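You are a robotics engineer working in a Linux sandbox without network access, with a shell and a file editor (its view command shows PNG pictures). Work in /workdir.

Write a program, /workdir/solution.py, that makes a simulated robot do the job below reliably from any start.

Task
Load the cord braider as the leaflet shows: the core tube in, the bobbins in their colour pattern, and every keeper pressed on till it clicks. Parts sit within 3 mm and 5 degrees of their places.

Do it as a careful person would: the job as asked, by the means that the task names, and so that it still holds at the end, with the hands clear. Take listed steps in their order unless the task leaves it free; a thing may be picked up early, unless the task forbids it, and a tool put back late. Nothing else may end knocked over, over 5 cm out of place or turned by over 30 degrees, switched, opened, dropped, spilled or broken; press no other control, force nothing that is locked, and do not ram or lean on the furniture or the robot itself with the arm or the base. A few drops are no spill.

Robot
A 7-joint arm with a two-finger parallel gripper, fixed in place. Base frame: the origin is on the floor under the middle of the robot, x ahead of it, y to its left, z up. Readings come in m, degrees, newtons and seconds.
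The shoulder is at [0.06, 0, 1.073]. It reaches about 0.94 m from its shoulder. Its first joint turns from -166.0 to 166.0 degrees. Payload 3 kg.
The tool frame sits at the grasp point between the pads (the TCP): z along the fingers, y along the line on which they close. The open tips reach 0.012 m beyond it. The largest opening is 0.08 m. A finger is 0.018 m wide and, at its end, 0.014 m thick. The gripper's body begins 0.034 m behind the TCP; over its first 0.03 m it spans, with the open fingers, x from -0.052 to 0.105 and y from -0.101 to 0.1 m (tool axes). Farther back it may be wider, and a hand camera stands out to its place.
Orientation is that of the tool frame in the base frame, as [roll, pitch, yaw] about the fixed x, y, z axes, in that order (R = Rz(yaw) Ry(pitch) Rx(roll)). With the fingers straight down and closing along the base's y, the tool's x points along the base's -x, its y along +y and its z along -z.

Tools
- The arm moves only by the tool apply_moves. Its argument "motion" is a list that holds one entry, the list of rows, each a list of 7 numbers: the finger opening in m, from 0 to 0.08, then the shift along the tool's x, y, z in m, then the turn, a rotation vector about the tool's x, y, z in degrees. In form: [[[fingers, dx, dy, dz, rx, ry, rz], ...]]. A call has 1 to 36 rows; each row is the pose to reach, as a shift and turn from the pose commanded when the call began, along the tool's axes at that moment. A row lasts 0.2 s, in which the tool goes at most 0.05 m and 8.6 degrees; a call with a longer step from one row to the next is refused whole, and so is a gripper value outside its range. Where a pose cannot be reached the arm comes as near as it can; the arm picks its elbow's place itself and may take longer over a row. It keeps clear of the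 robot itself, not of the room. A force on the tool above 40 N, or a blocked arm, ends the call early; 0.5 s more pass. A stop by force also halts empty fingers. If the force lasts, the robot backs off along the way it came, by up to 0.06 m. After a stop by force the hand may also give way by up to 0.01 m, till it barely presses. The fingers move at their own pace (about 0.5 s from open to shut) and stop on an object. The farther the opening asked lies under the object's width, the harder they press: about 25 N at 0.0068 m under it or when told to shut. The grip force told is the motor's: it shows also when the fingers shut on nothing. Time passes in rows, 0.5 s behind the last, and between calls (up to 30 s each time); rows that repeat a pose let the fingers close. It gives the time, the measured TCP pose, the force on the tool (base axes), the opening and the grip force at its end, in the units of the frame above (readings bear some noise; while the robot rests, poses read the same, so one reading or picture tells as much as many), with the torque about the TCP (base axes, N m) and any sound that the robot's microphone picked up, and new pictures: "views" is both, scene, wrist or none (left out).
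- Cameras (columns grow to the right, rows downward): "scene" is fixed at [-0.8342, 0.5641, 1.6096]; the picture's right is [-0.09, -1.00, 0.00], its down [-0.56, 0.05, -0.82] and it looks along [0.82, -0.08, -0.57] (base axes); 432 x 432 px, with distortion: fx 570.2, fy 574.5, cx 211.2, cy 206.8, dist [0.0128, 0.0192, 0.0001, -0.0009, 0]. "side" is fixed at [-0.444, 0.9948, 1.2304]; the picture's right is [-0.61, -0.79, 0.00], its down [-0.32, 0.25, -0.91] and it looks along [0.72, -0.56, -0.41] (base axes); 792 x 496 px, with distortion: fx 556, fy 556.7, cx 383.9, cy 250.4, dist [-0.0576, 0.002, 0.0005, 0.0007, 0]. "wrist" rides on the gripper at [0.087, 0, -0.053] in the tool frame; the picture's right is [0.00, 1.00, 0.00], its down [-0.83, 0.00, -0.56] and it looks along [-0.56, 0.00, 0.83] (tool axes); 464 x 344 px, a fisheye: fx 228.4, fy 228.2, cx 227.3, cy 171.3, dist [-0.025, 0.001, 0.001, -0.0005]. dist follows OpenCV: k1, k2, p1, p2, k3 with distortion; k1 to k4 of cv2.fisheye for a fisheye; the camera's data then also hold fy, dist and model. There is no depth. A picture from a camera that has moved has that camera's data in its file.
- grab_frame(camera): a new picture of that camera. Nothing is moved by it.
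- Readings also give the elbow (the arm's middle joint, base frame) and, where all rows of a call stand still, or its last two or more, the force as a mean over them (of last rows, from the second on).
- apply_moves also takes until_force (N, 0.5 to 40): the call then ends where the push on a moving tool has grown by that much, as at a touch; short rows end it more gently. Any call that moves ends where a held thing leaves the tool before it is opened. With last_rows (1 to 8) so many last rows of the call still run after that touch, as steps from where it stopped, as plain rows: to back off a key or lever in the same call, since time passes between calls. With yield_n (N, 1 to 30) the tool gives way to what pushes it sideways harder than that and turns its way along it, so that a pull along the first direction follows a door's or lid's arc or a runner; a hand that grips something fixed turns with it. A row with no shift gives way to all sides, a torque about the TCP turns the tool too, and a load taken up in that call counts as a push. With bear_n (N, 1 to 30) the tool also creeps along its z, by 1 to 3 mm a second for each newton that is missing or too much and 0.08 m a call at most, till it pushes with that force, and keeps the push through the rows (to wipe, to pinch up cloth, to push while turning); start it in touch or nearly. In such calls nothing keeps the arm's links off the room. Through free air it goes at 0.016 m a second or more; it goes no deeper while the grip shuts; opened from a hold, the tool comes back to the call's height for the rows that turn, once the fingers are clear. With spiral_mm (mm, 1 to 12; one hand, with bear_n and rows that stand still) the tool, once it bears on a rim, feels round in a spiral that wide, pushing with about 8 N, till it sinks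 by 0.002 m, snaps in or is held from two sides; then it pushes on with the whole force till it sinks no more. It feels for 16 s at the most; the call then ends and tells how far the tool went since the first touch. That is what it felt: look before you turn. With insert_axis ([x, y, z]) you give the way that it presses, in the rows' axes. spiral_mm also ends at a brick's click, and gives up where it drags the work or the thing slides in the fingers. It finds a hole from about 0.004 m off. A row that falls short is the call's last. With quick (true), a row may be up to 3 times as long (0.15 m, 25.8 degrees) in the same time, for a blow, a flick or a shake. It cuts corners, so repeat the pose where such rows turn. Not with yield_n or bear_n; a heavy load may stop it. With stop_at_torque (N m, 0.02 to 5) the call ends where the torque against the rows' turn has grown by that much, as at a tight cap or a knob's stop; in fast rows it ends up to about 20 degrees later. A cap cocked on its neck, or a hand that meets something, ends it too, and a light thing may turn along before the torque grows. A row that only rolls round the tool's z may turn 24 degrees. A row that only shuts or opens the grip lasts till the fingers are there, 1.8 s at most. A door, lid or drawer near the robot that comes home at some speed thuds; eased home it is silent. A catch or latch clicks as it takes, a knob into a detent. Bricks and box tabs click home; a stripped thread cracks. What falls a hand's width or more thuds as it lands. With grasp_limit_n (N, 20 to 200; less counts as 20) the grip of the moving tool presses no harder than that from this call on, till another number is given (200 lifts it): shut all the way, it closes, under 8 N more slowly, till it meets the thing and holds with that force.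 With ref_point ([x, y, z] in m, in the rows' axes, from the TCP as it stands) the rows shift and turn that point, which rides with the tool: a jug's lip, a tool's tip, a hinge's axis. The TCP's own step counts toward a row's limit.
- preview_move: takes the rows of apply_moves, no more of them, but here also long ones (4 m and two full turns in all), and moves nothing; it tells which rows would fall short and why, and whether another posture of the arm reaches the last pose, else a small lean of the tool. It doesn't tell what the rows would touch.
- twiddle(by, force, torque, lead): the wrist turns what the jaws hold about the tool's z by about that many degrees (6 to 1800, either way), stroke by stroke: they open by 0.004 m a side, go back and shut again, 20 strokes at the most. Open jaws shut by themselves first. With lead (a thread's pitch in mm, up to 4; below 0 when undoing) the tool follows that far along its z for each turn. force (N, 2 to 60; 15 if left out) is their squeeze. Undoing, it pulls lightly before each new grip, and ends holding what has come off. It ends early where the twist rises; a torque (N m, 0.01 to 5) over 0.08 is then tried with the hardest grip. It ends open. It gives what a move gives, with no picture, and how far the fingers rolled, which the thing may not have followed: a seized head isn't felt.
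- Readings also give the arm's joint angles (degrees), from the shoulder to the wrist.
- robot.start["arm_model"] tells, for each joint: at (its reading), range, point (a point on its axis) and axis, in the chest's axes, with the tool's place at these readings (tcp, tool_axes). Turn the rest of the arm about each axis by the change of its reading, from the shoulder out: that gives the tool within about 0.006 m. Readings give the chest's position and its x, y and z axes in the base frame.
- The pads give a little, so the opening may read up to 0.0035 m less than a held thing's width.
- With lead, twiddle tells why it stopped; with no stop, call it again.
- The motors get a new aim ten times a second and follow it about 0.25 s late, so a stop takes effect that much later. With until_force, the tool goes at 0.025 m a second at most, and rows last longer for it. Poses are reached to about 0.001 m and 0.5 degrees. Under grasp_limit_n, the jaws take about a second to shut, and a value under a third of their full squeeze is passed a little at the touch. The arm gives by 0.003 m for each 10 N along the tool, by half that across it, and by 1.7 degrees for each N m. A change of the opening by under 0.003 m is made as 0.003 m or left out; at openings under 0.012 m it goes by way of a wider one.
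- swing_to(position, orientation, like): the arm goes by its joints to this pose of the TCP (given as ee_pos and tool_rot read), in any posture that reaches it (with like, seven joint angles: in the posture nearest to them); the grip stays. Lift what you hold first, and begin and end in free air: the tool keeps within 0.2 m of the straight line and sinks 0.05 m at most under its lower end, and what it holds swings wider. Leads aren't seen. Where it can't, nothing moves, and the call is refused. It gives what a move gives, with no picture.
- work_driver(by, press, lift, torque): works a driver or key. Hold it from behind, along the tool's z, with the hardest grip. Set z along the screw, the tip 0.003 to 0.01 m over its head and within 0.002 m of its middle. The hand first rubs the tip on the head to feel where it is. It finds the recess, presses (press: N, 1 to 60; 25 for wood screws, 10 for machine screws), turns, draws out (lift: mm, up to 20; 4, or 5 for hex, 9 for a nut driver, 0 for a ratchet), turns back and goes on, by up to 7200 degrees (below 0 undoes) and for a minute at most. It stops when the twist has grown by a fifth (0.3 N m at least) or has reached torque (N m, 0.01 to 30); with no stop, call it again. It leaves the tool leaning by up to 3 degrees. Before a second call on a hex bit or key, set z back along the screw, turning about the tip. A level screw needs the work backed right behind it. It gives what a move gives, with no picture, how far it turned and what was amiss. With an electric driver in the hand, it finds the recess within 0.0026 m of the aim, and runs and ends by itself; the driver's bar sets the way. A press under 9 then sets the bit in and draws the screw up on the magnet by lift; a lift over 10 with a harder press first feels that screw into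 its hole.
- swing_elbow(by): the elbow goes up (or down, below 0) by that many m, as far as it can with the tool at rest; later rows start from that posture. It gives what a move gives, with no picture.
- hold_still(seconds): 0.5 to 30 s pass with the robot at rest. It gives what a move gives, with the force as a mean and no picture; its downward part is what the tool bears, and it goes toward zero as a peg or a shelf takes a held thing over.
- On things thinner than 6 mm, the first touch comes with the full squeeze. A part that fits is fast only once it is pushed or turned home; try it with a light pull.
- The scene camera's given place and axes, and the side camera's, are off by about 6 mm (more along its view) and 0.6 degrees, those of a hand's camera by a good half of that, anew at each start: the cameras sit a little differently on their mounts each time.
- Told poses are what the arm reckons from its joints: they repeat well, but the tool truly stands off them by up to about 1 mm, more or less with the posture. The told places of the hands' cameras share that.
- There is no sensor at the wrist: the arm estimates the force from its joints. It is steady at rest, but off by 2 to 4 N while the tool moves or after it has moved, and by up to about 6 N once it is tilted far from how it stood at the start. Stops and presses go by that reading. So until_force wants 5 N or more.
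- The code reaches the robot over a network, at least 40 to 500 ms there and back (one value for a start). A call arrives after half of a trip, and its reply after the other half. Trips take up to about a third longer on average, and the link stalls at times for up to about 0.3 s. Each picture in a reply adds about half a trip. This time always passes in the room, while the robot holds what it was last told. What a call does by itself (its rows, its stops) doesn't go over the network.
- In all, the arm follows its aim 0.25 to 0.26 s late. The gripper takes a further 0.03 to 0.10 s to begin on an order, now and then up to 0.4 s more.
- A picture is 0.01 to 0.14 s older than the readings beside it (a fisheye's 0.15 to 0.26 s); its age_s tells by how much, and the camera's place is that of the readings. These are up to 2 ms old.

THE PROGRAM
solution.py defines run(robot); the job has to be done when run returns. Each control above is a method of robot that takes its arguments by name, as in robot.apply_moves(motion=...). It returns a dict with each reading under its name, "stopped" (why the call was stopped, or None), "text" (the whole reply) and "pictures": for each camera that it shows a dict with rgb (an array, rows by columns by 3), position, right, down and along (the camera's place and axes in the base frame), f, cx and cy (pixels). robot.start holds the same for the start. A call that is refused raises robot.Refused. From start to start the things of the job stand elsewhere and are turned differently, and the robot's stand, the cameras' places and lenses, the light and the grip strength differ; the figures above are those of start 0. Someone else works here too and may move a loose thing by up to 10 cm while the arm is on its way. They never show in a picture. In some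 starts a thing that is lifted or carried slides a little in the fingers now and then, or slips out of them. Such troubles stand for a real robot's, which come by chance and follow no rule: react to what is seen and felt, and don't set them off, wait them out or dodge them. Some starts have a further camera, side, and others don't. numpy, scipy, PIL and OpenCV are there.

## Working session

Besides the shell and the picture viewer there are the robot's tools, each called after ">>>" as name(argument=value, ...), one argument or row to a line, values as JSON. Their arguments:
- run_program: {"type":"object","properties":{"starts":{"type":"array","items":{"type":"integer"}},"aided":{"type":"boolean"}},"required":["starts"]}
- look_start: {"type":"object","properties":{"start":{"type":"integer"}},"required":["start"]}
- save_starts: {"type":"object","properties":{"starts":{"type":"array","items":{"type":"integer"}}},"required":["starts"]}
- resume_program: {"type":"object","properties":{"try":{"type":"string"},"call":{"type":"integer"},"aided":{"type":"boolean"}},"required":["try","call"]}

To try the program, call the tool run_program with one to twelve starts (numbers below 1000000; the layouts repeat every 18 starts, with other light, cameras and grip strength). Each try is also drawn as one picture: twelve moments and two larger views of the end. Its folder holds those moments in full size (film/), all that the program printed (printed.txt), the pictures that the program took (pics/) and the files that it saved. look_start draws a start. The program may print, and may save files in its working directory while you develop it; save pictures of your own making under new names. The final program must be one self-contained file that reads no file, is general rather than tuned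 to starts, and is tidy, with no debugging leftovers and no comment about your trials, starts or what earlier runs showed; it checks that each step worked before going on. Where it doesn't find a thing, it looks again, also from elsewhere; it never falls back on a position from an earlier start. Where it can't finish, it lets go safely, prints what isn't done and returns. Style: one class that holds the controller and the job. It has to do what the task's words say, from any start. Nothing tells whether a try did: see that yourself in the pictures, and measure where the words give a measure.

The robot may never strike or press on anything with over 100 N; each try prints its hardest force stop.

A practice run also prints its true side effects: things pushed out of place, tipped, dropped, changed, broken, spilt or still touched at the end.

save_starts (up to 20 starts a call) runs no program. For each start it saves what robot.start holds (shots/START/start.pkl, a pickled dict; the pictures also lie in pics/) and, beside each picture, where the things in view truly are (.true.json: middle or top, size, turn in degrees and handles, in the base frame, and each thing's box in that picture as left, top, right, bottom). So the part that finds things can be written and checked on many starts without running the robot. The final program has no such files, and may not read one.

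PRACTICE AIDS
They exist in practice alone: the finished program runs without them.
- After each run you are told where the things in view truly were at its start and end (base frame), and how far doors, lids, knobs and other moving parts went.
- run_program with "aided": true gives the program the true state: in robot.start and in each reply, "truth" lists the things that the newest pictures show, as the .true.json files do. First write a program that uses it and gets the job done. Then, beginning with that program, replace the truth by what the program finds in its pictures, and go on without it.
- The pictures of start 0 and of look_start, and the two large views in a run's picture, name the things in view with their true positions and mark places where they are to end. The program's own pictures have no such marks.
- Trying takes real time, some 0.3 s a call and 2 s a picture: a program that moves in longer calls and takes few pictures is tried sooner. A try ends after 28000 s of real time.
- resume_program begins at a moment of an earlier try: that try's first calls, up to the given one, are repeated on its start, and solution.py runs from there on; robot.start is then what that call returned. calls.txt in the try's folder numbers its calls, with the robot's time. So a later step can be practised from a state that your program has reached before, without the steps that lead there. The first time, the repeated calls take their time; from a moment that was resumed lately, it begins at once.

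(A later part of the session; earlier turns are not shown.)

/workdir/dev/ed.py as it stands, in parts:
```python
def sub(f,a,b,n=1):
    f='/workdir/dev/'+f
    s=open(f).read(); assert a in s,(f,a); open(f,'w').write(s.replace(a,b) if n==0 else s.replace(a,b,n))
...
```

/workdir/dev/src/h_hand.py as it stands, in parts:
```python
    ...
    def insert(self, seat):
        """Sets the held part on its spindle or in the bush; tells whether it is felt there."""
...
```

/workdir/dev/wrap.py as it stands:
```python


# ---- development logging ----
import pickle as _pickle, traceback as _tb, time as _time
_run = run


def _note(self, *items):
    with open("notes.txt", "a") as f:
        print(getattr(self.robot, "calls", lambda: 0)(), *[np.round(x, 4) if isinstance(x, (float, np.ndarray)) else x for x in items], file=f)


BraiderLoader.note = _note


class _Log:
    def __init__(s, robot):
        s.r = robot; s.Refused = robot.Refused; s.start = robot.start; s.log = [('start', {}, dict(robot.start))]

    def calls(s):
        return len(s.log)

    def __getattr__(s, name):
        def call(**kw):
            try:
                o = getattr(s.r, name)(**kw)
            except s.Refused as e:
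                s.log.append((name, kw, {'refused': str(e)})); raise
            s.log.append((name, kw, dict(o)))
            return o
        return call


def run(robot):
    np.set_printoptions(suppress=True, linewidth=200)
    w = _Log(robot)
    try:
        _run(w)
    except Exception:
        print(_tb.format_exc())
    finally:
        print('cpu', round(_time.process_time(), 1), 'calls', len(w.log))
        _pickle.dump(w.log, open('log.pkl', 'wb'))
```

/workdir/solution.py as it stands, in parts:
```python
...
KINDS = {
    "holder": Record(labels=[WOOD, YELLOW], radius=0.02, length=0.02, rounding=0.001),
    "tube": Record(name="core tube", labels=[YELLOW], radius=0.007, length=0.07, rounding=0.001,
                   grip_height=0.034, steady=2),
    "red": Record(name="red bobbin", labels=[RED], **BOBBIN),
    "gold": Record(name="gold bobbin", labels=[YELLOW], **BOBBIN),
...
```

```bash
cd /workdir && sed -n 520,1030p solution.py
```

```text
        poses = poses[::-1][::1 + len(poses) // ROWS_PER_CALL][::-1]
        try:
            reply = self.robot.preview_move(motion=[np.array(self.rows(poses), float).tolist()])
        except self.robot.Refused:
            return False
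        return "would fall short" not in reply

    # Pictures

    def snapshot(self):
        """A picture of the hand's camera, with the state of the hand."""
        shot = told_camera(self.robot.grab_frame(camera="wrist")["pictures"]["wrist"])
        shot.place, shot.tool = self.tool()
        shot.eye = shot.place + self.camera_offset @ shot.axes
        shot.opening = self.reading["opening"]
        return shot

    def look_from(self, pose):
        """A picture from a pose high over the bench, or from as near to it as the arm comes."""
        self.mend_posture()
        self.move(pose)
        return self.snapshot()

    def developed(self, shot, hiding=()):
        """A shot with the camera corrected and its pixels labelled; solids may hide some."""
        cam = adjusted(shot, self.correction)
        smooth = cv2.GaussianBlur(cam.rgb * self.white_balance, (0, 0), 0.7)
        cam.contrast = smooth @ np.float32([[1, 0, 0.2], [-1, 1, 0.2], [0, -1, 0.2]])
        cam.brightness = smooth.mean(2)
        cam.labels = labelled(smooth, self.bench_chroma)
        hand = [box_points((low[0], y, low[2]), (high[0], min(y + 0.02, high[1]), high[2]), 0.01)
                for low, high in hand_boxes(shot.opening)[:6]
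                for y in np.arange(low[1], high[1], 0.02)]
        rows, columns = np.indices(cam.labels.shape)
        cam.labels[np.hypot(columns - cam.c[0], rows - cam.c[1]) > cam.f[0]] = BLIND
        cam.labels[silhouettes(cam, [cam.place + box @ cam.tool.T for box in hand], 6)] = BLIND
        cam.labels[silhouettes(cam, hiding, 1)] = BLIND
        return cam

    # Finding the braider and calibrating the hand's camera on it

    def on_braider(self, local):
        """Base coordinates of points given as north, west and up from the braider's centre."""
        return self.centre + np.asarray(local) @ axes_turned(self.north)

    def spindle(self, index):
        """The foot of a spindle, counted anticlockwise from the north."""
        return self.on_braider(SPINDLE_RINGS[index % 2] * heading(45 * index) + CARRIER_TOP * UP)

    def carriers(self):
        shapes = (column_points(CARRIER_RADIUS, -CARRIER_TOP, 0),
                  column_points(SPINDLE_RADIUS, 0, SPINDLE_TOP - CARRIER_TOP))
        return [self.spindle(index) + shape for index in range(8) for shape in shapes]

    def match_braider(self, cam, around, span, height):
        """The best match of the gears at this height: score, centre and the drive box's side."""
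        step = 0.004
        offsets = np.arange(-span, span, step)
        plane = grid(around[0] + offsets, around[1] + offsets, [height])[:, :, 0]
        image = np.log(sample(cam.rgb.min(2), project(cam, plane)) + np.float32(12))
        turns = np.arange(0, 45, 3)
        scores = np.array([correlate(image, *gear_template(turn, step)) for turn in turns])
        best = np.unravel_index(scores.argmax(), scores.shape)
        centre, sides = plane[best[1:]], turns[best[0]] + 45 * np.arange(8)
        patch = box_points((0.135, -0.03, 0), (0.165, 0.03, 0), 0.004)
        patches = np.array([centre + patch @ axes_turned(side) for side in sides])
        yellow = (labelled(sample(cam.rgb, project(cam, patches))) == YELLOW).mean(1)
        return scores[best], centre, sides[np.argmax(yellow)], max(yellow)

    def above(self, point, height, twist, pitch=0.0, ahead=0.0):
        """A pose at this height over the point, or so far ahead of it along the view."""
        yaw = self.polar(np.array([*point, 0, 0]))[1] + twist
        return np.array([*(point + ahead * heading(yaw))[:2], height, yaw, pitch])

    def braider_guesses(self):
        """Where the fixed cameras suggest that the braider stands, then places all round."""
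        height = BENCH_GUESS + GEARS_OVER_BENCH
        for name in ("scene", "side"):
            if name in self.robot.start["pictures"]:
                cam = told_camera(self.robot.start["pictures"][name])
                score, centre, _, _ = self.match_braider(cam, self.shoulder, 0.85, height)
                if score > 0.4 and 0.3 < np.linalg.norm((centre - self.shoulder)[:2]) < 0.72:
                    yield centre
        bearing = self.polar(self.pose())[1]
        for swing in (0, -25, -50, 25, 50, -75, 75, -100):
            yield np.array([*(self.shoulder + 0.45 * heading(bearing + swing))[:2], height])

    def find_braider(self):
        height = max(self.pose()[2], BENCH_GUESS + 0.3)
        for guess in self.braider_guesses():
            for _ in range(2):
                cam = self.look_from(self.above(guess, height, -60, pitch=-10, ahead=0.03))
                score, centre, north, yellow = max(
                    (self.match_braider(cam, guess, 0.3, guess[2] + dz)
                     for dz in np.arange(-0.045, 0.05, 0.015)), key=lambda match: match[0])
                if score < 0.5:
                    break
                if yellow > 0.4 and np.linalg.norm((centre - guess)[:2]) < 0.08:
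                    self.centre, self.north = centre, north
                    return
                guess = centre
        raise RuntimeError("the braider was not found")

    def calibration_shots(self):
        shots = []
        for twist, over, pitch, ahead in ((-80, 0.20, 0, 0.0), (-55, 0.13, 0, -0.03),
                                          (-25, 0.22, 20, -0.10), (0, 0.16, -20, 0.06),
                                          (30, 0.12, 0, 0.02), (60, 0.22, 0, -0.06),
                                          (90, 0.14, 15, -0.05), (115, 0.20, -15, 0.02),
                                          (140, 0.13, 0, -0.04), (165, 0.20, 0, 0.0)):
            pose = self.above(self.centre, self.centre[2] + over, twist, pitch, ahead)
            shots.append(self.look_from(pose))
        return shots

    def calibrate(self, shots):
        """Fits the braider's pose and the camera's errors to the gears' edges in all shots.

        The unknowns are scaled by how far each may be expected to be off: the braider's place
        and turn, the camera's errors, a bias of all edges, and each shot's own error of pose.
        Tells whether the fit is good.
        """
        spread = np.array([0.02, 0.02, 0.02, 5, *[0.004] * 3, *[0.5] * 3, 2, 2, 2, 0.004, 0.3,
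                           *[0.0002] * 3, *[0.03] * 3])
        shared = len(spread) - 6
        start = np.array([*self.centre, self.north])
        points, ways = gear_rims()
        greys = [cv2.GaussianBlur(np.float32(shot.rgb).mean(2), (0, 0), 0.6) for shot in shots]
        blinds = [self.developed(shot).labels == BLIND for shot in shots]
        x = np.zeros(shared + 6 * len(shots))

        def arrange(shot, scaled):
            values = scaled * spread
            *centre, self.north = start + values[:4]
            self.centre = np.array(centre)
            return adjusted(shot, values[4:14] + np.pad(values[shared:], (0, 4))), values[14]

        for shift, reach, tolerance in ((16, 3, 4), (8, 3, 2), (0, 3, 1), (0, 2, 0.5), (0, 2, 0.5)):
            matrix, vector, misses = np.eye(len(x)), -x.copy(), []
            for number, (shot, grey, blind) in enumerate(zip(shots, greys, blinds)):
                own = np.r_[:shared, shared + 6 * number:shared + 6 * number + 6]
                cam, _ = arrange(shot, x[own])
                rims = self.on_braider(points)
                pixels = project(cam, rims)
                normals = edge_normals(cam, rims, self.on_braider(ways) - self.centre)
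                hidden = np.float32(blind | silhouettes(cam, self.carriers(), 2))
                seen = sample(hidden, pixels, outside=1) == 0
                pixels, normals = pixels[seen], normals[seen]
                shifts = grid(*[np.arange(-shift, shift + 1)] * 2).reshape(-1, 1, 2)
                contrast = (sample(grey, pixels + shifts - normals)
                            - sample(grey, pixels + shifts + normals))
                pixels += shifts[np.clip(contrast, -15, 15).sum(1).argmax()]
                edges, strength = find_edges(grey, pixels, normals, reach)
                sharp = strength > 4

                def model(scaled):
                    cam, bias = arrange(shot, scaled)
                    rims = self.on_braider(points[seen][sharp])
                    return project(cam, rims) + bias * normals[sharp]

                block, pull, miss = edge_equations(model, x[own], edges[sharp], normals[sharp],
                                                   tolerance if not shift else 5 * tolerance)
                gain = (5 if shift else 1) ** 2
                matrix[np.ix_(own, own)] += gain * block
                vector[own] += gain * pull
                misses.append(miss)
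            x += np.linalg.solve(matrix, vector)
        arrange(shots[0], np.pad(x[:shared], (0, 6)))
        self.correction = x[4:14] * spread[4:14]
        self.bench = self.centre[2] - GEARS_OVER_BENCH
        self.floor = self.bench_grid(self.centre, 0.9, MAP_STEP)
        self.floor_seen = np.zeros(self.floor.shape[:2], bool)
        return np.median(np.abs(np.concatenate(misses))) < 0.6

    def measure_braider(self):
        """Finds the braider and calibrates the camera on it; gives the shots that this took."""
        for _ in range(2):
            self.correction = np.zeros(10)
            self.find_braider()
            shots = self.calibration_shots()
            if self.calibrate(shots):
                return shots
        raise RuntimeError("the braider could not be measured well enough")

    # Keeping track of the bench and the loose parts

    def braider_solids(self):
        body = [column_points(DECK_RADIUS, -GEARS_OVER_BENCH, 0), box_points(*DRIVE_BOX, 0.004)]
        body += [box_points(*lug, 0.005) for lug in LUGS]
        return ([self.on_braider(points) for points in body] + self.carriers()
                + [part_surface(part) for part in self.mounted])

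    def learn_colours(self, shots):
        """Takes the camera's colour cast from the steel gears, and learns the bench's colour."""
        def colour_at(local, hiding):
            points, colours = self.on_braider(local), []
            for cam in (self.developed(shot, hiding) for shot in shots):
                seen = labels_at(cam, points) != BLIND
                colours.append(sample(cam.rgb, project(cam, points))[seen])
            return np.median(np.vstack(colours), 0)

        gears = circle(GEAR_RING, 8)[:, None] + circle(GEAR_RADIUS / 2, 8)
        steel = colour_at(gears.reshape(-1, 3), self.carriers())
        bench = colour_at(circle(0.17, 90) - GEARS_OVER_BENCH * UP, self.braider_solids())
        self.white_balance = np.float32(steel.mean() / steel)
        self.bench_chroma = chroma(bench * self.white_balance)

    def bench_grid(self, around, span, step):
        offsets = np.arange(-span, span, step)
        return grid(around[0] + offsets, around[1] + offsets, [self.bench])[:, :, 0]

    def open_bench(self):
        """The map's cells where the bench was seen or is only hidden by something small."""
        seen = self.floor_seen | (np.linalg.norm(self.floor - self.centre, axis=2) < 0.17)
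        return cv2.morphologyEx(np.uint8(seen), cv2.MORPH_CLOSE, disc(0.04 / MAP_STEP))

    def map_value(self, layer, points):
        cells = (points[..., :2] - self.floor[0, 0, :2]) / MAP_STEP
        return sample(np.float32(layer), cells[..., ::-1])

    def standing_guesses(self, cam, floor):
        """Places where a part's colour fills its upper and lower end, with the bench all round."""
        layers = {height: labels_at(cam, floor + height * UP)
                  for height in {0} | {shape.length for shape in KINDS.values()}}
        for kind, shape in KINDS.items():
            cells = shape.radius / SEARCH_STEP
            core, ring = disc(cells - 0.5), disc(cells + 3) - np.pad(disc(cells + 1), 2)
            filled = around = 0
            for layer in (layers[0], layers[shape.length]):
                own, bench = np.float32(np.isin(layer, shape.labels)), np.float32(layer == BENCH)
                filled += cv2.filter2D(own - bench, -1, core / core.sum() / 2)
                around += cv2.filter2D(bench, -1, ring / ring.sum() / 2)
            score = cv2.GaussianBlur(filled + around, (0, 0), 0.5)
            peaks = score == cv2.dilate(score, core)
            for foot in floor[peaks & (filled > 0.25) & (around > 0.2)]:
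                yield kind, foot + shape.length / 2 * UP, [UP]

    def patch_guesses(self, cam, floor, explained):
        """Patches of a part's colour and size that are not yet explained, standing or lying."""
        rest = Record(**vars(cam))
        solids = [part_points(part.kind, part.middle, part.axis) for part in explained]
        rest.labels = np.where(silhouettes(cam, solids, 2), BLIND, cam.labels)
        for kind, shape in KINDS.items():
            if kind != "holder":
                layer = floor + shape.radius * UP
                own = np.float32(np.isin(labels_at(rest, layer), shape.labels))
                fine, coarse = (cv2.GaussianBlur(own, (0, 0), blur * shape.length / SEARCH_STEP)
                                for blur in (0.25, 0.6))
                peaks = fine - coarse == cv2.dilate(fine - coarse, disc(shape.radius / SEARCH_STEP))
                for middle in layer[peaks & (fine - coarse > 0.1)]:
                    sight = cam.eye - middle
                    yield kind, middle + sight / sight[2] * (shape.length / 2 - shape.radius), [UP]
                    if np.linalg.norm(sight) < 0.36 + 2 * shape.length:
                        yield kind, middle, heading(LYING_TURNS)

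    def sighting(self, cam, kind, middle, axes):
        """A part fitted near this place, from the likeliest of these axes, or None."""
        if (self.behind_sheet(middle) or self.map_value(cam.open_bench, middle[None])[0] < 0.5
                or labels_at(cam, middle) == BLIND or np.linalg.norm(middle - cam.eye) > 0.55):
            return None

        def overlap(axis):
            inside, outside = (labels_at(cam, outline(cam, part_points(kind, middle, axis, by))[0])
                               for by in (0.002, -0.002))
            return share(inside, *KINDS[kind].labels) + share(outside, BENCH)

        lying = posture(axes[0]) == LYING
        fits = [fit_outline(cam, kind, middle, axis, 0.01 * np.eye(3)[:2], [20 * UP] * int(lying),
                            (6, 4, 2, 2) if lying else (3, 2, 2))
                for axis in sorted(axes, key=overlap)[-3:] if overlap(axis) > 0.6]
        fits = [fit for fit in fits if self.believable(cam, fit)]
        return max(fits, key=lambda fit: fit.merit, default=None)

    def believable(self, cam, part):
        """Whether a fitted outline lies on edges, with the part's colour in it, bench outside."""
        shape = KINDS[part.kind]
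        if GREY in shape.labels:
            core, around = (np.median(sample(cam.brightness, project(cam, outline(
                cam, part_points(part.kind, part.middle, part.axis, shrink))[0])))
                for shrink in (0.004, -0.008))
            if (core > 0.95 * around) != (part.kind == "white"):
                return False
        if part.kind == "holder" and share(part.inside, WOOD) < 0.25:
            return False
        seen, support, colour, bench = EVIDENCE.get(part.kind, EVIDENCE["any"])
        return (part.seen > seen and part.support > support and share(part.outside, BENCH) > bench
                and share(part.inside, *shape.labels) > colour)

    def detect(self, cam):
        """The parts on the bench in this picture; of rival readings of a patch, the best counts."""
        cam.open_bench = self.open_bench()
        floor = self.bench_grid(cam.place, 1.3 * (cam.eye[2] - self.bench), SEARCH_STEP)
        rivals = []

        def consider(guess, known_range=None):
            part = self.sighting(cam, *guess)
            if part:
                part.merit += 0.3 * part.range * abs(part.axis[2])
                if known_range:
                    part.merit += max(0.25 * (known_range < 0.8 * part.range), 1 - part.seen)
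                rivals.append(part)

        for part in self.parts:
            consider((part.kind, part.middle, [part.axis]), part.range)
        for guess in self.standing_guesses(cam, floor):
            consider(guess)
        for holder in [part for part in rivals if part.kind == "holder"]:
            rise = (KINDS["tube"].length - KINDS["holder"].length) / 2
            tube = fit_outline(cam, "tube", holder.middle + rise * UP, UP, 0.0003 * np.eye(3)[:2])
            if tube.seen > 0.55 and tube.support > 0.35 and share(tube.inside, YELLOW) > 0.4:
                tube.merit = holder.merit + 1
                rivals.append(tube)
        for guess in self.patch_guesses(cam, floor, [part for part in rivals if part.merit > 0.95]):
            consider(guess)
        found, claimed = [], np.zeros(cam.labels.shape, bool)
        for part in sorted(rivals, key=lambda part: -part.merit):
            patch = silhouettes(cam, [part_points(part.kind, part.middle, part.axis)])
            if (claimed & patch).sum() < 0.6 * patch.sum():
                claimed |= patch
                found.append(self.best_posture(cam, part))
        return found

    def best_posture(self, cam, part):
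        """Tries a near keeper that fits poorly on its side as well, lying in any direction."""
        if part.kind != "keeper" or part.merit > 0.95 or part.range > 0.26:
            return part
        middle = np.array([*part.middle[:2], self.bench + KINDS["keeper"].radius])
        fits = [self.sighting(cam, "keeper", middle, [axis]) for axis in heading(LYING_TURNS)]
        return max([part, *filter(None, fits)], key=lambda fit: fit.merit)

    def tell_ends(self, cam, part):
        """Turns a keeper's axis to its closed end, if the picture shows an end well enough."""
        part.ends_known = part.kind != "keeper"
        sight = (cam.eye - part.middle) / part.range
        facing = part.axis * np.sign(part.axis @ sight)
        if part.kind == "keeper" and part.range < 0.26 and facing @ sight > 0.42:
            end = part.middle + KINDS["keeper"].length / 2 * facing
            ring = circle(1, 16) @ axes_along(facing)
            hole, rim = (sample(cam.brightness, project(cam, end + radius * ring))
                         for radius in (0.002, 0.007))
            part.axis = -facing if hole.min() < 0.65 * np.median(rim) else facing
            part.ends_known = True

    def observe(self, shot=None):
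        """Brings the map and the list of loose parts up to date with a picture."""
        hiding = self.braider_solids()
        if self.held:
            hiding.append(part_points(self.held.kind, *self.held_in_room(), shrink=-0.002))
        cam = self.developed(shot or self.snapshot(), hiding)
        self.floor_seen |= labels_at(cam, self.floor) == BENCH
        for part in self.parts:
            core = part_points(part.kind, part.middle, part.axis, KINDS[part.kind].radius / 2)
            part.in_view, part.gone = False, (labels_at(cam, core) == BENCH).mean() > 0.5
        self.parts = [part for part in self.parts if not part.gone]
        for new in self.detect(cam):
            self.tell_ends(cam, new)
            self.remember(new)
        present = [part for part in self.parts if part.in_view and part.kind != "holder"]
        for part in without(self.parts, present + self.known("holder")):
            part.gone = any(np.linalg.norm((part.middle - other.middle)[:2]) < 0.8 * (
                KINDS[part.kind].radius + KINDS[other.kind].radius) for other in present)
        self.parts = [part for part in self.parts if not part.gone]
        return cam

    def remember(self, new):
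        """Files a sighting; it replaces a farther or an outdated one of the same part."""
        shape = KINDS[new.kind]
        for part in self.known(new.kind):
            gap, likeness = np.linalg.norm(part.middle - new.middle), part.axis @ new.axis
            if gap < shape.radius / 2 and abs(likeness) < 0.9 and new.seen < min(0.85, part.seen):
                return  # a half-hidden outline does not show that a part has toppled
            if gap < max(1.6 * shape.radius, shape.length / 2):
                changed = gap > 0.002 + 0.012 * (new.range + part.range) or abs(likeness) < 0.9
                if not changed and (new.kind != "keeper" or not new.ends_known):
                    new.axis, new.ends_known = new.axis * np.sign(likeness), part.ends_known
                if changed or new.range < part.range + 0.03 or new.ends_known > part.ends_known:
                    vars(part).update(vars(new))
                part.in_view = True
                return
        self.parts.append(Record(**vars(new), in_view=True, gone=False, failed=[], doubts=0))

    def known(self, kind):
        return [part for part in self.parts if part.kind == kind]

    def trusted(self, kind):
        return [part for part in self.known(kind) if part.doubts < 2]

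    def look_over(self, place, height, twist):
        """Looks down from this height over the gears at a place, or from as near as it can."""
        radius, bearing, *_ = self.polar(np.array([*place, 0, 0]))
        view = bearing, self.centre[2] + height, np.clip(twist, -80, 170), -10
        for radius in np.arange(np.clip(radius, 0.35, 0.70), 0.345, -0.06)[:3]:
            if self.view_from(self.from_polar(radius, *view)):
                return

    def search(self, enough, count=None):
        """Looks down from here, then from so many places round about, until enough() holds."""
        here = self.pose()[:3]
        places = self.floor[::16, ::16][self.open_bench()[::16, ::16] > 0]
        places = places[np.linalg.norm((places - self.shoulder)[:, :2], axis=1) < 0.85]
        places = [here, *places[np.argsort(np.linalg.norm(places - here, axis=1))][:count]]
        twist = self.polar(self.pose())[3]
        views = ((0.18, twist), (0.13, twist + 150 * np.sign(TWISTS.mean() - twist)))
        for first in range(0, len(places), 4):
            for view in views:
                for place in places[first:first + 4]:
                    if enough():
                        return True
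                    self.look_over(place, *view)
        return bool(enough())

    # Reading the leaflet

    def leaflet_foot(self, cam, side):
        """The sheet whose straight foot hides the bench on this side of the braider, or None."""
        step = 0.0025
        local = grid(np.arange(0.15, 0.46, step), np.arange(-0.4, 0.4, 2 * step))
        floor = self.centre + local @ [heading(side), heading(side + 90)] - GEARS_OVER_BENCH * UP
        labels = labels_at(cam, floor)
        depth = int(0.06 / step)
        beyond = np.lib.stride_tricks.sliding_window_view(labels[1:], depth, axis=0)
        starts = (labels[:-depth] == BENCH) & (beyond != BENCH).all(2) & (beyond[..., 0] == GREY)
        points = floor[:-depth][starts & (starts.cumsum(0) == 1)]
        if len(points) < 30:
            return None
        lines = [np.abs(depths[:, None] - depths) < 0.003
                 for depths in heading(side + np.arange(-30, 30.1, 0.5)) @ points.T]
        points = points[max(np.vstack(lines), key=np.sum)]
        right = np.linalg.svd(points - points.mean(0))[2][0]
        right *= np.sign(right @ heading(side - 90))
        along = (points - points.mean(0)) @ right
        if len(points) < 30 or not 0.7 < np.ptp(along) / SHEET_WIDTH < 1.1:
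            return None
        back, lean = np.cross(UP, right), np.radians(SHEET_LEAN)
        return Record(corner=points.mean(0) + along.max() * right, back=back,
                      axes=np.array([right, np.cos(lean) * UP + np.sin(lean) * back]))

    def find_leaflet(self):
        for side in self.north + np.array([0, 20, -20, 60, -60, 100, -100]):
            twist = np.clip(self.polar(np.array([*self.centre, side, 0]))[3], *TWISTS[[0, -1]])
            shot = self.look_from(self.above(self.centre, self.centre[2] + 0.2, twist, 8))
            self.sheet = self.leaflet_foot(self.developed(shot, self.braider_solids()), side)
            if self.sheet:
                return shot
        raise RuntimeError("the leaflet was not found")

    def sheet_points(self):
        """Points on the leaflet's face and on the ends of the stand behind it."""
        sheet = self.sheet
        face = box_points((-SHEET_WIDTH, 0, 0), (0, SHEET_HEIGHT, 0), 0.01)[::2, :2] @ sheet.axes
        ends = [x * sheet.axes[0] + up * sheet.axes[1] + depth * sheet.back
                for x in (-SHEET_WIDTH, 0) for up in np.arange(0, SHEET_HEIGHT, 0.015)
                for depth in np.arange(0, 0.8 * (SHEET_HEIGHT - up), 0.015)]
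        return sheet.corner + np.vstack([face, ends])

    def behind_sheet(self, points, margin=0.0):
        along, back = ((points - self.sheet.corner) @ way
                       for way in (self.sheet.axes[0], self.sheet.back))
        return (along > -SHEET_WIDTH - margin) & (along < margin) & (back > -margin)

    def plan_view_colours(self, cam):
        """The bobbin colours of the printed plan view, from its top anticlockwise, or None."""
        step = 0.001
        local = grid(np.arange(-0.25, 0.08, step), np.arange(-0.01, 0.14, step))
        paper = self.sheet.corner + local @ self.sheet.axes
        image = np.log(sample(cam.brightness, project(cam, paper)) + np.float32(12))
        scales = np.arange(0.31, 0.39, 0.01)
        scores = np.array([correlate(image, *plan_template(scale, step)) for scale in scales])
        best = np.unravel_index(scores.argmax(), scores.shape)

        def printed(points):
            flat = scales[best[0]] * points[:, [1, 0]] * [-1, 1]
            return sample(cam.rgb, project(cam, paper[best[1:]] + flat @ self.sheet.axes))

        box = printed(box_points((0.135, -0.025, 0), (0.16, 0.025, 0), 0.005))
        if scores[best] < 0.75 or (labelled(box) == YELLOW).mean() < 0.6:
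            return None
        paper_white = np.median(printed(circle(0.145, 8) @ axes_turned(22.5)), 0)
        colours = []
        for index in range(8):
            ring = printed(SPINDLE_RINGS[index % 2] * heading(45 * index) + circle(0.014, 24))
            red, yellow = np.median(chroma(ring * paper_white.mean() / paper_white), 0)
            colours.append("gold" if yellow > max(0.045, 0.6 * red) else
                           "red" if red > 0.08 else "white")
        self.sheet.corner += (local[best[1:]][0] - PLAN_VIEW[0]) * self.sheet.axes[0]
        return colours

    def read_pattern(self):
        """Reads the plan view from several places until two readings agree."""
        readings = []
        facing = direction(self.sheet.back)
        for distance, pitch, turn in ((0.17, 30, 0), (0.19, 22, -15), (0.19, 22, 15), (0.22, 30, 0),
                                      (0.22, 15, -25), (0.26, 25, 25), (0.26, 15, 0)):
            slope = np.radians(pitch + 24)
            sight = np.sin(slope) * heading(facing + turn) - np.cos(slope) * UP
            eye = self.sheet.corner + PLAN_VIEW @ self.sheet.axes - distance * sight
            place = eye - tool_axes(facing + turn, pitch) @ CAMERA_PLACE
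            cam = self.view_from(np.array([*place, facing + turn, pitch]))
            colours = cam and self.plan_view_colours(cam)
            if colours and colours in readings:
                return colours
            readings.append(colours)
        raise RuntimeError("the leaflet's pattern could not be read")

    # Planning round obstacles

    def wall_distances(self):
        """A map of how far it is to where the bench gives way, on its far sides, to the unknown."""
        unknown = np.uint8((self.open_bench() == 0) & ~self.behind_sheet(self.floor, 0.02))
        unknown = cv2.morphologyEx(unknown, cv2.MORPH_OPEN, disc(0.04 / MAP_STEP))
        inward = unit((self.shoulder - self.floor) * [1, 1, 0])
        bench_before = np.mean([self.map_value(self.floor_seen, self.floor + step * inward)
```

```bash
cd /workdir && sed -n 1030,1540p solution.py
```

```text
        bench_before = np.mean([self.map_value(self.floor_seen, self.floor + step * inward)
                                for step in np.arange(0.02, 0.2, 0.02)], 0) > 0.3
        walls = unknown & cv2.dilate(unknown & bench_before, disc(0.08 / MAP_STEP))
        return (cv2.distanceTransform(1 - walls, cv2.DIST_L2, 5) - 0.5) * MAP_STEP

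    def obstacles(self, ignoring=()):
        loose = [part_surface(part) for part in without(self.parts, ignoring)]
        points = np.vstack([self.sheet_points(), *self.braider_solids(), *loose])
        return Record(things=cKDTree(points), walls=self.wall_distances())

    def wrist_balls(self, pose):
        """The middles of balls that make up the wrist: its centre, its sides and the forearm."""
        fingers = tool_axes(*pose[3:])[:, 2]
        flange = pose[:3] - WRIST_BEHIND * fingers
        hinge = unit(np.cross(fingers, (self.shoulder - flange) * [1, 1, 0]))
        wrist = flange + WRIST_ASIDE * np.cross(hinge, fingers)
        forearm = self.shoulder - wrist
        return wrist + np.array([0 * hinge, -0.07 * hinge, 0.07 * hinge, 0.12 * forearm])

    def wall_gap(self, pose, boxes, obstacles):
        corners = boxes[:, grid(*[(0, 1)] * 3), range(3)].reshape(-1, 3) @ tool_axes(*pose[3:]).T
        return min(self.map_value(obstacles.walls, pose[:3] + corners).min(),
                   self.map_value(obstacles.walls, self.wrist_balls(pose)).min() - WRIST_RADIUS)

    def clearance(self, pose, boxes, obstacles):
        """How far the wrist and these boxes on the tool stay off things; negative out of reach."""
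        place, tool, balls = pose[:3], tool_axes(*pose[3:]), self.wrist_balls(pose)
        reach = balls[0] - self.shoulder
        if np.linalg.norm(reach[:2]) < WRIST_NEAREST or np.linalg.norm(reach) > WRIST_FARTHEST:
            return -1
        room = min(place[2] + lowest(boxes[FINGER_BOXES:], tool) - self.bench,
                   min(*obstacles.things.query(balls)[0], *balls[:, 2] - self.bench) - WRIST_RADIUS)
        if room < 0:
            return room
        x, y, z = local = np.float32(tool.T @ obstacles.things.data.T - (place @ tool)[:, None])
        near = local[:, (np.abs(x) < 0.14) & (np.abs(y) < 0.13) & (np.abs(z + 0.1) < 0.2)]
        low, high = np.float32(boxes).transpose(1, 0, 2)[..., None]
        beyond = np.maximum(np.maximum(low - near, near - high), 0)
        return min(room, np.sqrt((beyond ** 2).sum(1).min(initial=1)),
                   self.wall_gap(pose, boxes, obstacles))

    def ways_to(self, goal):
        """Routes up, across and down to the goal that keep clear, the lowest first.

        They may pass as close to a wall as their ends lie.
        """
        start, obstacles = self.pose(), self.obstacles()
        boxes = hand_boxes(max(self.grip, self.reading["opening"]))
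        if self.held:
            shape = part_points(self.held.kind, self.held.middle, self.held.axis)
            boxes = np.vstack([boxes, [[shape.min(0), shape.max(0)]]])
        gap = min(self.wall_gap(end, boxes, obstacles) for end in (start, goal))
        obstacles.walls += max(0, TRAVEL_ROOM + 0.001 - gap)
        hanging = KINDS[self.held.kind].length if self.held else FINGER_TIP
        least = max(goal[2], self.bench + KINDS["tube"].length + TRAVEL_ROOM + hanging)
        for height in least + np.arange(0, 0.22, 0.025):
            first, last = raised(start, max(0, height - start[2])), raised(goal, height - goal[2])
            at_ease = [self.from_polar(0.46, *self.polar(end)[1:]) for end in (first, last)]
            for across in ([first, last], [first, *at_ease, last]):
                if all(self.clearance(pose, boxes, obstacles) > TRAVEL_ROOM
                       for pose in self.route(across)):
                    yield [*across, goal]

    def travel(self, goal, *then):
        """Goes round everything known to the goal, if the arm can go on from there as well."""
        self.mend_posture()
        for _, stops in zip(range(3), self.ways_to(goal)):
            if self.reachable([*stops, *then]):
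                return self.move(*stops)
        return False

    def view_from(self, pose):
        """Observes from a pose that is well clear of things; gives the picture, or None."""
        self.grip = OPEN
        clear = self.clearance(pose, hand_boxes(OPEN), self.obstacles()) > 1.5 * TRAVEL_ROOM
        return self.observe() if clear and self.travel(pose) else None

    def strain(self, poses):
        """Costs for poses that twist the wrist far, or leave it too little bend to steer with."""
        radius, _, height, twist, pitch = self.polar(poses.T)
        outward, sideways, _ = pitch * heading(twist).T
        bend = 110 * radius + 130 * (height - self.shoulder[2]) - 1.6 * outward
        off_middle = np.abs(twist - TWISTS.mean())
        costs = (1e-6 * off_middle + 0.001 * (off_middle > 115)
                 + 0.0001 * np.maximum(0, 0.6 * np.abs(sideways) - bend))
        return np.where(off_middle < np.ptp(TWISTS) / 2 + 1, costs, np.inf)

    def best_pose(self, poses, openings, costs, failed, ignoring=()):
        """The pose that is best for its cost, room, strain and earlier failures, or None."""
        costs = costs + self.strain(poses) + 0.005 * sum(alike(poses, pose) for pose in failed)
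        openings = np.broadcast_to(openings, len(poses))
        usable = np.flatnonzero(np.isfinite(costs) & (openings <= OPEN))
        best, obstacles = None, self.obstacles(ignoring)
        for i in usable[np.argsort(costs[usable])]:
            if best and best.cost <= costs[i]:
                break
            room = self.clearance(poses[i], hand_boxes(openings[i]), obstacles)
            cost = costs[i] + max(0, ROOM_WANTED - room) + 0.02 * max(0, 0.025 - room)
            if room > ROOM_NEEDED and (not best or cost < best.cost):
                best = Record(index=i, pose=poses[i], opening=openings[i], cost=cost)
        return best

    def go_above(self, poses, opening, costs, height, failed):
        """Brings the hand this high over the best pose that the arm reaches; gives that pose."""
        carrying = bool(self.held)
        costs = costs + 2e-6 * np.abs(self.polar(poses.T)[3] - self.polar(self.pose())[3])
        for _ in range(8):
            best = self.best_pose(poses, opening, costs, failed)
            if not best or self.holding() != carrying:
                break
            if self.travel(raised(best.pose, height), best.pose):
                return best.pose
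            failed.append(best.pose)
        return None

    def all_twists(self, place, pitch=0.0, offset=np.zeros(3)):
        """The poses at this pitch that bring a point, given in tool axes, to the place."""
        poses = np.array([self.above(place, place[2], twist, pitch) for twist in TWISTS])
        poses[:, :3] -= tool_axes(poses[:, 3], poses[:, 4]) @ offset
        return poses

    def best_grasp(self, part, ignoring=()):
        """The best way to take a part, or None.

        A part that does not stand upright is taken with the hand tipped far over its top end,
        so that tipping the hand the other way stands it up. Where there is no room for that, it
        is taken in any way, to be laid down where there is.
        """
        shape, lie = KINDS[part.kind], posture(part.axis)
        yaws = self.all_twists(part.middle)[:, 3]
        if lie == LYING:
            turns = np.add.outer([0, 90, 180, 270], [0, -12, 12, -24, 24])
            yaws = direction(part.axis) + turns.ravel()
        yaw, pitch, gap, shift = grid(yaws, np.arange(-50, 51, 5), (0.012, 0.007),
                                      range(len(GRIP_SHIFTS))).reshape(-1, 4).T
        ahead, aside, up = GRIP_SHIFTS[shift.astype(int)].T
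        along, across = heading(yaw) @ part.axis, heading(yaw + 90) @ part.axis
        by_ends, skew = np.abs(across) > 0.7, np.minimum(np.abs(along), np.abs(across))
        widths = np.where(by_ends, shape.length, 2 * shape.radius)
        openings = (widths + FINGER_WIDTH * skew) / np.sqrt(1 - skew ** 2) + gap + 2 * np.abs(aside)
        places = part.middle + (ahead * heading(yaw).T + aside * heading(yaw + 90).T).T
        places[:, 2] += up
        turning = ((pitch <= -45) | (pitch >= 25)) & (shift == 0) & part.ends_known
        if lie == LYING:
            under_hand = -np.sign(pitch * along) * ~by_ends
            places += np.outer(under_hand, part.axis) * min(0.4 * shape.length, shape.grip_height)
            turning &= (skew < 0.1) & (under_hand > 0 if part.kind == "keeper" else ~by_ends)
        else:
            places += shape.grip_height * UP
        tips = lowest(hand_boxes(OPEN)[:FINGER_BOXES], tool_axes(yaw, pitch))
        places[:, 2] = np.maximum(places[:, 2], self.bench + TIP_ROOM - tips)
        poses = np.column_stack([places, yaw, pitch])
        costs = 0.0001 * np.abs(pitch) + 0.001 * (pitch != 0) + 0.001 * by_ends + 0.01 * skew
        if lie != UPRIGHT:
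            costs = np.where(turning, 0.0005 * (pitch > -50) + 0.0015 * (pitch > 0), costs + 0.005)
        costs += 0.0015 * (gap < 0.01) + 0.4 * (np.abs(ahead) + np.abs(aside))
        costs -= 0.0004 * alike(poses, self.pose(), 4)
        costs[(up > 0) & ((ahead * pitch >= 0) | (np.abs(ahead) > 0.7 * shape.radius))] = np.inf
        grasp = self.best_pose(poses, openings, costs, part.failed, [part, *ignoring])
        if grasp:
            i = grasp.index
            grasp.width, grasp.by_ends = widths[i], by_ends[i]
            grasp.exact = lie == UPRIGHT and aside[i] == up[i] == 0
        return grasp

    def free_spots(self):
        """Places on the open bench within easy reach, with costs for little room and a long way."""
        radius = np.linalg.norm((self.floor - self.shoulder)[..., :2], axis=2)
        inland = cv2.erode(self.open_bench(), disc(0.07 / MAP_STEP)) > 0
        spots = self.floor[::2, ::2][(inland & (radius > 0.38) & (radius < 0.7))[::2, ::2]]
        obstacles = self.obstacles()
        room = np.minimum(cKDTree(obstacles.things.data[:, :2]).query(spots[:, :2])[0],
                          self.map_value(obstacles.walls, spots))
        way = np.linalg.norm(spots - self.held.origin[:3], axis=1)
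        costs = 0.05 * np.maximum(0, 0.13 - room) + 0.003 * way + 0.01 * (way < 0.06)
        chosen = []
        for i in np.argsort(costs):
            if room[i] > 0.04 and all(np.linalg.norm(spots[i] - spots[j]) > 0.05 for j in chosen):
                chosen.append(i)
        return [(spots[i], costs[i]) for i in chosen[:10]]

    def restings(self):
        """Pitches at which the held part can be let go on the bench, its height then, and costs."""
        held, shape = self.held, KINDS[self.held.kind]
        found = []
        for pitch in np.arange(-70.0, 51, 5):
            tool = tool_axes(0.0, pitch)
            rise = np.clip(tool[2] @ held.axis, -1, 1)
            angle = np.degrees(np.arccos(rise if held.kind == "keeper" else abs(rise)))
            lie = round(angle / 90)
            slant = abs(angle - 90 * lie)
            foot = (part_points(held.kind, held.middle, held.axis) @ tool[2]).min()
            drop = max(0, foot - lowest(hand_boxes(OPEN), tool) + TIP_ROOM)
            if slant <= shape.steady and drop < 0.004:
                cost = 0.05 * lie + 0.0008 * slant + drop + 0.00002 * abs(pitch)
                found.append((pitch, tool[2] @ held.middle - foot + drop, cost))
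        return found

    # Handling one part

    def held_in_room(self):
        place, axes = self.tool()
        return place + axes @ self.held.middle, axes @ self.held.axis

    def holding(self):
        """Whether a part is still between the jaws."""
        if self.held and self.reading["opening"] < 0.6 * self.held.width:
            self.held = None
        return bool(self.held)

    def sits_true(self):
        """Whether a picture shows the held part as it was taken; if it has slid, notes where to."""
        held, cam = self.held, self.developed(self.snapshot())
        (middle, axis), (x, y, z) = self.held_in_room(), cam.tool.T
        fit = max((fit_outline(cam, held.kind, middle + slide * x, axis,
                               [0.002 * x, 0.0005 * y, 0.0004 * z], [4 * y])
                   for slide in np.arange(-0.012, 0.013, 0.002)), key=lambda fit: fit.merit)
        foot_slide = (fit.middle - middle - KINDS[held.kind].length / 2 * (fit.axis - axis)) @ x
        seen, slid = fit.merit > 0.45, abs(foot_slide) > SLIDE_ALLOWED
        if seen and slid:
            held.middle, held.axis = (fit.middle - cam.place) @ cam.tool, fit.axis @ cam.tool
        return seen and not slid

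    def lower_to(self, pose):
        """Comes down to a pose, the last stretch slowly; tells whether it got there unhindered."""
        return (self.move(raised(pose, 0.008), until_force=TOUCH)
                and self.nudge(pose[:3] - self.pose()[:3], rows=5, until_force=TOUCH)
                and np.linalg.norm((self.pose() - pose)[:3]) < 0.004)

    def take(self, pose, opening, *widths):
        """Shuts the jaws at a pose right below; gives which of these widths they hold, or None."""
        self.grip = opening
        self.move(raised(pose, self.pose()[2] - pose[2]))
        if not self.lower_to(pose):
            return None
        self.set_grip(0)
        for width in widths:
            if -0.003 < self.reading["opening"] - width < 0.0025:
                return width
        self.set_grip(opening)
        return None

    def look_down_at(self, part):
        """Takes a picture with the camera right over a part, where nothing can hide it."""
        self.grip = OPEN
        poses = self.all_twists(np.array([*part.middle[:2], self.bench + 0.235]), -15, CAMERA_PLACE)
        part.in_view = False
        if self.go_above(poses, OPEN, 0, 0, []) is not None:
            self.observe()
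        return part.in_view

    def look_closely(self, part):
        """Brings the hand over a part till fresh pictures bear out the grasp; gives it, or None."""
        looked = from_above = False
        for _ in range(8):
            grasp = self.best_grasp(part)
            if not grasp:
                break
            if looked and alike(grasp.pose, self.pose(), 12, 0.012):
                return grasp
            self.grip, looked = grasp.opening, False
            view = raised(grasp.pose, max(0.055, self.bench + 0.1 - grasp.pose[2]))
            if self.travel(view, grasp.pose):
                self.observe()
                looked = from_above or (part.in_view and part.seen > 0.85)
                if not looked and not part.gone:
                    from_above = self.look_down_at(part)
                if part.gone or not (looked or from_above):
                    part.failed.append(grasp.pose)
                    break
            else:
                part.failed.append(grasp.pose)
        return None

    def pick(self, part):
        """Takes a part off the bench; tells whether it is held."""
        grasp, shape = self.look_closely(part), KINDS[part.kind]
        if not grasp:
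            part.doubts += 1
            return False
        view = self.pose()
        width = self.take(grasp.pose, grasp.opening, grasp.width, 2 * shape.radius, shape.length)
        if width:
            place, axes = self.tool()
            axis = unit(part.axis @ axes * ([0, 1, 0] if grasp.by_ends else [1, 0, 1]))
            self.held = Record(kind=part.kind, middle=(part.middle - place) @ axes * [1, 0, 1],
                               axis=axis, width=width, origin=grasp.pose,
                               exact=grasp.exact and width == grasp.width)
            self.parts = without(self.parts, [part])
        else:
            part.failed.append(grasp.pose)
            part.range = 1.0
        self.move(raised(grasp.pose, view[2] - grasp.pose[2]))
        return self.holding()

    def let_go(self, rise):
        self.set_grip(min(OPEN, self.held.width + RELEASE_GAP))
        self.held = None
        self.move(raised(self.pose(), rise))

    def put_down(self):
        """Sets the held part on a free spot, upright if it can, or else back where it was."""
        held, failed = self.held, []
        poses, costs = [held.origin[None]], [[0.2]]
        for spot, spot_cost in self.free_spots():
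            for pitch, height, cost in self.restings():
                poses.append(self.all_twists(spot + height * UP, pitch, held.middle))
                costs.append([spot_cost + cost] * len(TWISTS))
        for _ in range(3):
            pose = self.go_above(np.vstack(poses), min(OPEN, held.width + RELEASE_GAP),
                                 np.concatenate(costs), 0.075, failed)
            if pose is not None:
                self.lower_to(pose)
                if self.holding() and self.pose()[2] < pose[2] + 0.008:
                    self.let_go(0.08)
                    self.observe()
                    return
                failed.append(pose)
                self.move(raised(pose, 0.075))
            if not self.holding():
                return
        raise RuntimeError(f"no place was found to put down a {KINDS[held.kind].name}")

    def enter(self, pose, depth):
        """Eases the held part into the mouth that lies this far over a pose, feeling round."""
        for shift in np.vstack([np.zeros(3), circle(0.0015, 4)]):
            hover = raised(pose, depth + HOVER) + [*shift, 0, 0]
            self.settle(hover)
            free = self.nudge(-(HOVER + 0.006) * UP, rows=10)
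            if not self.holding():
                break
            if free and self.pose()[2] < pose[2] + depth - 0.003:
                return True
            self.move(hover)
        return False

    def insert(self, seat):
        """Sets the held part on its spindle or in the bush; tells whether it is felt there."""
        held, depth = self.held, seat.depth - seat.drop
        pitch = np.degrees(np.arctan2(-held.axis[0], -held.axis[2]))
        poses = self.all_twists(seat.middle + seat.drop * UP, pitch, held.middle)
        pose = self.go_above(poses, held.width + RELEASE_GAP, 0, depth + HOVER, seat.failed)
        if pose is not None and self.sits_true() and self.enter(pose, depth):
            self.move(pose, until_force=1.5 * TOUCH)
            if self.holding() and self.pose()[2] < pose[2] + min(0.009, 0.7 * depth):
                return True
        if self.holding():
            seat.failed += [] if pose is None else [pose]
            return False
        for pose in poses[alike(poses, self.pose(), 3, 0.01)][:1]:
            self.move(raised(pose, depth + HOVER))
            if self.take(pose, held.width + RELEASE_GAP, held.width):
                self.held = held
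        return self.holding()

    def press(self, seat):
        """Presses a keeper with the shut fingertips, step by step; tells whether it has clicked."""
        self.grip = 0
        top = seat.middle + (KINDS["keeper"].length / 2 + FINGER_TIP) * UP
        pose = self.go_above(self.all_twists(top + 0.008 * UP), 0, 0, 0.015, [])
        if pose is not None and self.settle(pose):
            self.nudge(np.zeros(3))
            rest = self.force()
            self.nudge(-0.009 * UP, rows=8)
            for _ in range(12):
                clicked = self.clicks > seat.clicks
                give_way = 0.00008 * (self.force() - rest) * [1, 1, 0]
                if not self.nudge(give_way - 0.002 * UP, rows=2) or clicked:
                    break
            self.nudge(0.03 * UP, rows=3)
        return self.clicks > seat.clicks

    # The job

    def seat(self, kind, index=None):
        """Where a part belongs, how deep it goes on or in, and how far above that it is let go."""
        if kind == "tube":
            foot, depth, drop = self.centre + BUSH_FLOOR * UP, BUSH_TOP - BUSH_FLOOR, 0.004
        elif kind == "keeper":
            foot = self.spindle(index) + (SPINDLE_TOP - CARRIER_TOP - KEEPER_DEPTH) * UP
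            depth, drop = KEEPER_DEPTH, 0.002
        else:
            foot, depth, drop = self.spindle(index), SPINDLE_TOP - CARRIER_TOP, 0.001
        where = "in the bush" if index is None else f"on the {COMPASS[index]} spindle"
        return Record(kind=kind, middle=foot + KINDS[kind].length / 2 * UP, axis=UP, depth=depth,
                      drop=drop, name=f"{KINDS[kind].name} {where}", failed=[], done=False)

    def all_found(self):
        """Whether a loose part is known for each empty seat."""
        kinds = [seat.kind for seat in without(self.seats, self.mounted)]
        return all(len(self.trusted(kind)) >= kinds.count(kind) for kind in kinds)

    def choose(self, kind):
        """The part to take next: the handiest of this kind, else one in its way, or None."""
        parts = self.trusted(kind) or self.known(kind)
        best, least = None, np.inf
        for part in nearest_first(parts, self.centre):
            grasp = self.best_grasp(part)
            if grasp and grasp.cost + 0.003 * len(part.failed) < least:
                best, least = part, grasp.cost + 0.003 * len(part.failed)
            if least < 0.001:
                break
        if best:
            return best
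        for part in parts:
            part.doubts += not self.look_down_at(part)
            others = [other for other in without(self.parts, [part, *self.known("holder")])
                      if np.linalg.norm(other.middle - part.middle) < 0.15]
            if self.best_grasp(part):
                return part
            if others and self.best_grasp(part, others):
                return next(filter(self.best_grasp, nearest_first(others, part.middle)), None)
        return None

    def fetch(self, kind):
        """Tries for a part of this kind; tells whether one is now held upright and true."""
        part = self.choose(kind)
        if part and self.pick(part):
            if part.kind == kind and self.held.exact:
                return True
            self.put_down()
        return False

    def mount(self, seat):
        """Puts a part into its seat, looking for whatever goes astray on the way."""
        vain_searches = 0
        for _ in range(ATTEMPTS):
            if vain_searches < 2:
                vain_searches += not self.search(lambda: self.trusted(seat.kind))
            elif not self.known(seat.kind):
                raise RuntimeError(f"no {KINDS[seat.kind].name} was found")
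            seat.clicks = self.clicks
            if self.fetch(seat.kind) and self.insert(seat):
                self.let_go(0.03 if seat.kind == "keeper" else 0.07)
                self.mounted.append(seat)
                seat.done = seat.kind != "keeper" or any(self.press(seat) for _ in range(3))
                return
            if self.holding():
                self.put_down()
            self.search(self.all_found, 1)
        raise RuntimeError(f"the {seat.name} could not be put in place")

    def shut_in(self, keeper):
        """Whether a keeper would be hard to take from beside the loaded braider, and is not yet."""
        movable = without(self.parts, self.known("holder"))
        self.mounted = self.seats
        later = self.best_grasp(keeper, movable)
        self.mounted = []
        if later and later.cost < 0.005:
            return False
        now = self.best_grasp(keeper)
        return bool(now) and (not later or now.cost < later.cost - 0.0015)

    def free_keepers(self):
        """Moves those keepers into the open that the bobbins would shut in."""
        for _ in range(6):
            keeper = next(filter(self.shut_in, self.known("keeper")), None)
            if not keeper:
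                return
            if self.pick(keeper):
                self.put_down()
            self.search(self.all_found, 1)

    def survey(self):
        """Finds the braider, reads the leaflet, lists the seats in its order, finds the parts."""
        self.leave_mast()
        shots = self.measure_braider()
        self.learn_colours(shots)
        for shot in shots + [self.find_leaflet()]:
            self.observe(shot)
        pattern = self.read_pattern()
        rare_first = sorted(range(8), key=lambda index: pattern.count(pattern[index]) > 2)
        self.seats = [self.seat("tube"), *[self.seat(pattern[i], i) for i in rare_first],
                      *[self.seat("keeper", i) for i in range(8)]]
        for north, west, yaw in LOOKOUTS:
            place = self.on_braider([north, west, 0])
            self.look_over(place, 0.22, self.polar(np.array([*place, self.north + yaw, 0]))[3])
        self.search(self.all_found)

    def withdraw(self):
        """Sets down what is still held and takes the open hand clear of everything."""
        if self.holding():
            self.lower_to(raised(self.pose(), self.bench - self.pose()[2]))
            self.let_go(0.07)
        if self.seats:
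            self.move(raised(self.pose(), max(0, self.centre[2] + 0.16 - self.pose()[2])))
        self.set_grip(OPEN)

    def run(self):
        try:
            self.survey()
            self.free_keepers()
            for seat in self.seats:
                self.mount(seat)
        except Exception as reason:
            print(f"Stopped: {reason}.")
        self.withdraw()
        left = [seat.name for seat in self.seats if not seat.done] if self.seats else ["everything"]
        print(f"Not done: {', '.join(left)}." if left else "The braider is loaded.")


def run(robot):
    BraiderLoader(robot).run()
```

```bash
cd /workdir && grep -n "def holding" -A8 dev/src/*.py && grep -n "def sits_true" -A16 dev/src/*.py && cat dev/build.sh && cat dev/ed.py
```

```text
dev/src/h_hand.py:7:    def holding(self):
dev/src/h_hand.py-8-        """Whether a part is still between the jaws."""
dev/src/h_hand.py-9-        if self.held and self.reading["opening"] < 0.6 * self.held.width:
dev/src/h_hand.py-10-            self.note("lost", self.held.kind, self.pose(), self.reading["stopped"])
dev/src/h_hand.py-11-            self.held = None
dev/src/h_hand.py-12-        return bool(self.held)
dev/src/h_hand.py-13-
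dev/src/h_hand.py-14-    def sits_true(self):
dev/src/h_hand.py-15-        """Whether a picture shows the held part as it was taken; if it has slid, notes where to."""
dev/src/h_hand.py:14:    def sits_true(self):
dev/src/h_hand.py-15-        """Whether a picture shows the held part as it was taken; if it has slid, notes where to."""
dev/src/h_hand.py-16-        held, cam = self.held, self.developed(self.snapshot())
dev/src/h_hand.py-17-        (middle, axis), (x, y, z) = self.held_in_room(), cam.tool.T
dev/src/h_hand.py-18-        fit = max((fit_outline(cam, held.kind, middle + slide * x, axis,
dev/src/h_hand.py-19-                               [0.002 * x, 0.0005 * y, 0.0004 * z], [4 * y])
dev/src/h_hand.py-20-                   for slide in np.arange(-0.012, 0.013, 0.002)), key=lambda fit: fit.merit)
dev/src/h_hand.py-21-        foot_slide = (fit.middle - middle - KINDS[held.kind].length / 2 * (fit.axis - axis)) @ x
dev/src/h_hand.py-22-        self.note("sits", held.kind, fit.merit, foot_slide)
dev/src/h_hand.py-23-        seen, slid = fit.merit > 0.45, abs(foot_slide) > SLIDE_ALLOWED
dev/src/h_hand.py-24-        if seen and slid:
dev/src/h_hand.py-25-            held.middle, held.axis = (fit.middle - cam.place) @ cam.tool, fit.axis @ cam.tool
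dev/src/h_hand.py-26-        return seen and not slid
dev/src/h_hand.py-27-
dev/src/h_hand.py-28-    def lower_to(self, pose):
dev/src/h_hand.py-29-        """Comes down to a pose, the last stretch slowly; tells whether it got there unhindered."""
dev/src/h_hand.py-30-        return (self.move(raised(pose, 0.008), until_force=TOUCH)
#!/bin/sh
cd /workdir
cat dev/src/*.py > dev/core.py
if [ "$1" = final ]; then grep -v 'self\.note(' dev/core.py > solution.py; else cat dev/core.py dev/wrap.py $2 > solution.py; fi
python3 -m py_compile solution.py && wc -l dev/core.py
def sub(f,a,b,n=1):
    f='/workdir/dev/'+f
    s=open(f).read(); assert a in s,(f,a); open(f,'w').write(s.replace(a,b) if n==0 else s.replace(a,b,n))
def between(f,a,b,new):
    f='/workdir/dev/'+f
    s=open(f).read(); i=s.index(a); j=s.index(b,i) if b else len(s); open(f,'w').write(s[:i]+new+s[j:])
```

```bash
cd /workdir && python3 - <<'E'
import sys; sys.path.insert(0,'dev')
from ed import sub
sub('src/h_hand.py','''self.reading["stopped"])
            self.held = None
        return bool(self.held)''','''self.reading["stopped"])
            print(f"A {KINDS[self.held.kind].name} has slipped out of the fingers.")
            self.held = None
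        return bool(self.held)''')
sub('src/h_hand.py','''        if seen and slid:
''','''        if seen and slid:
            print(f"A {KINDS[held.kind].name} has slid in the fingers.")
''')
E
sh dev/build.sh final && diff dev/final_v1.py solution.py; cp solution.py dev/final_v2.py; md5sum solution.py
```

```text
1557 dev/core.py
1236a1237
>             print(f"A {KINDS[self.held.kind].name} has slipped out of the fingers.")
1249a1251
>             print(f"A {KINDS[held.kind].name} has slid in the fingers.")
5b7cab508da3f177e26bd6824a5d30bd  solution.py
```

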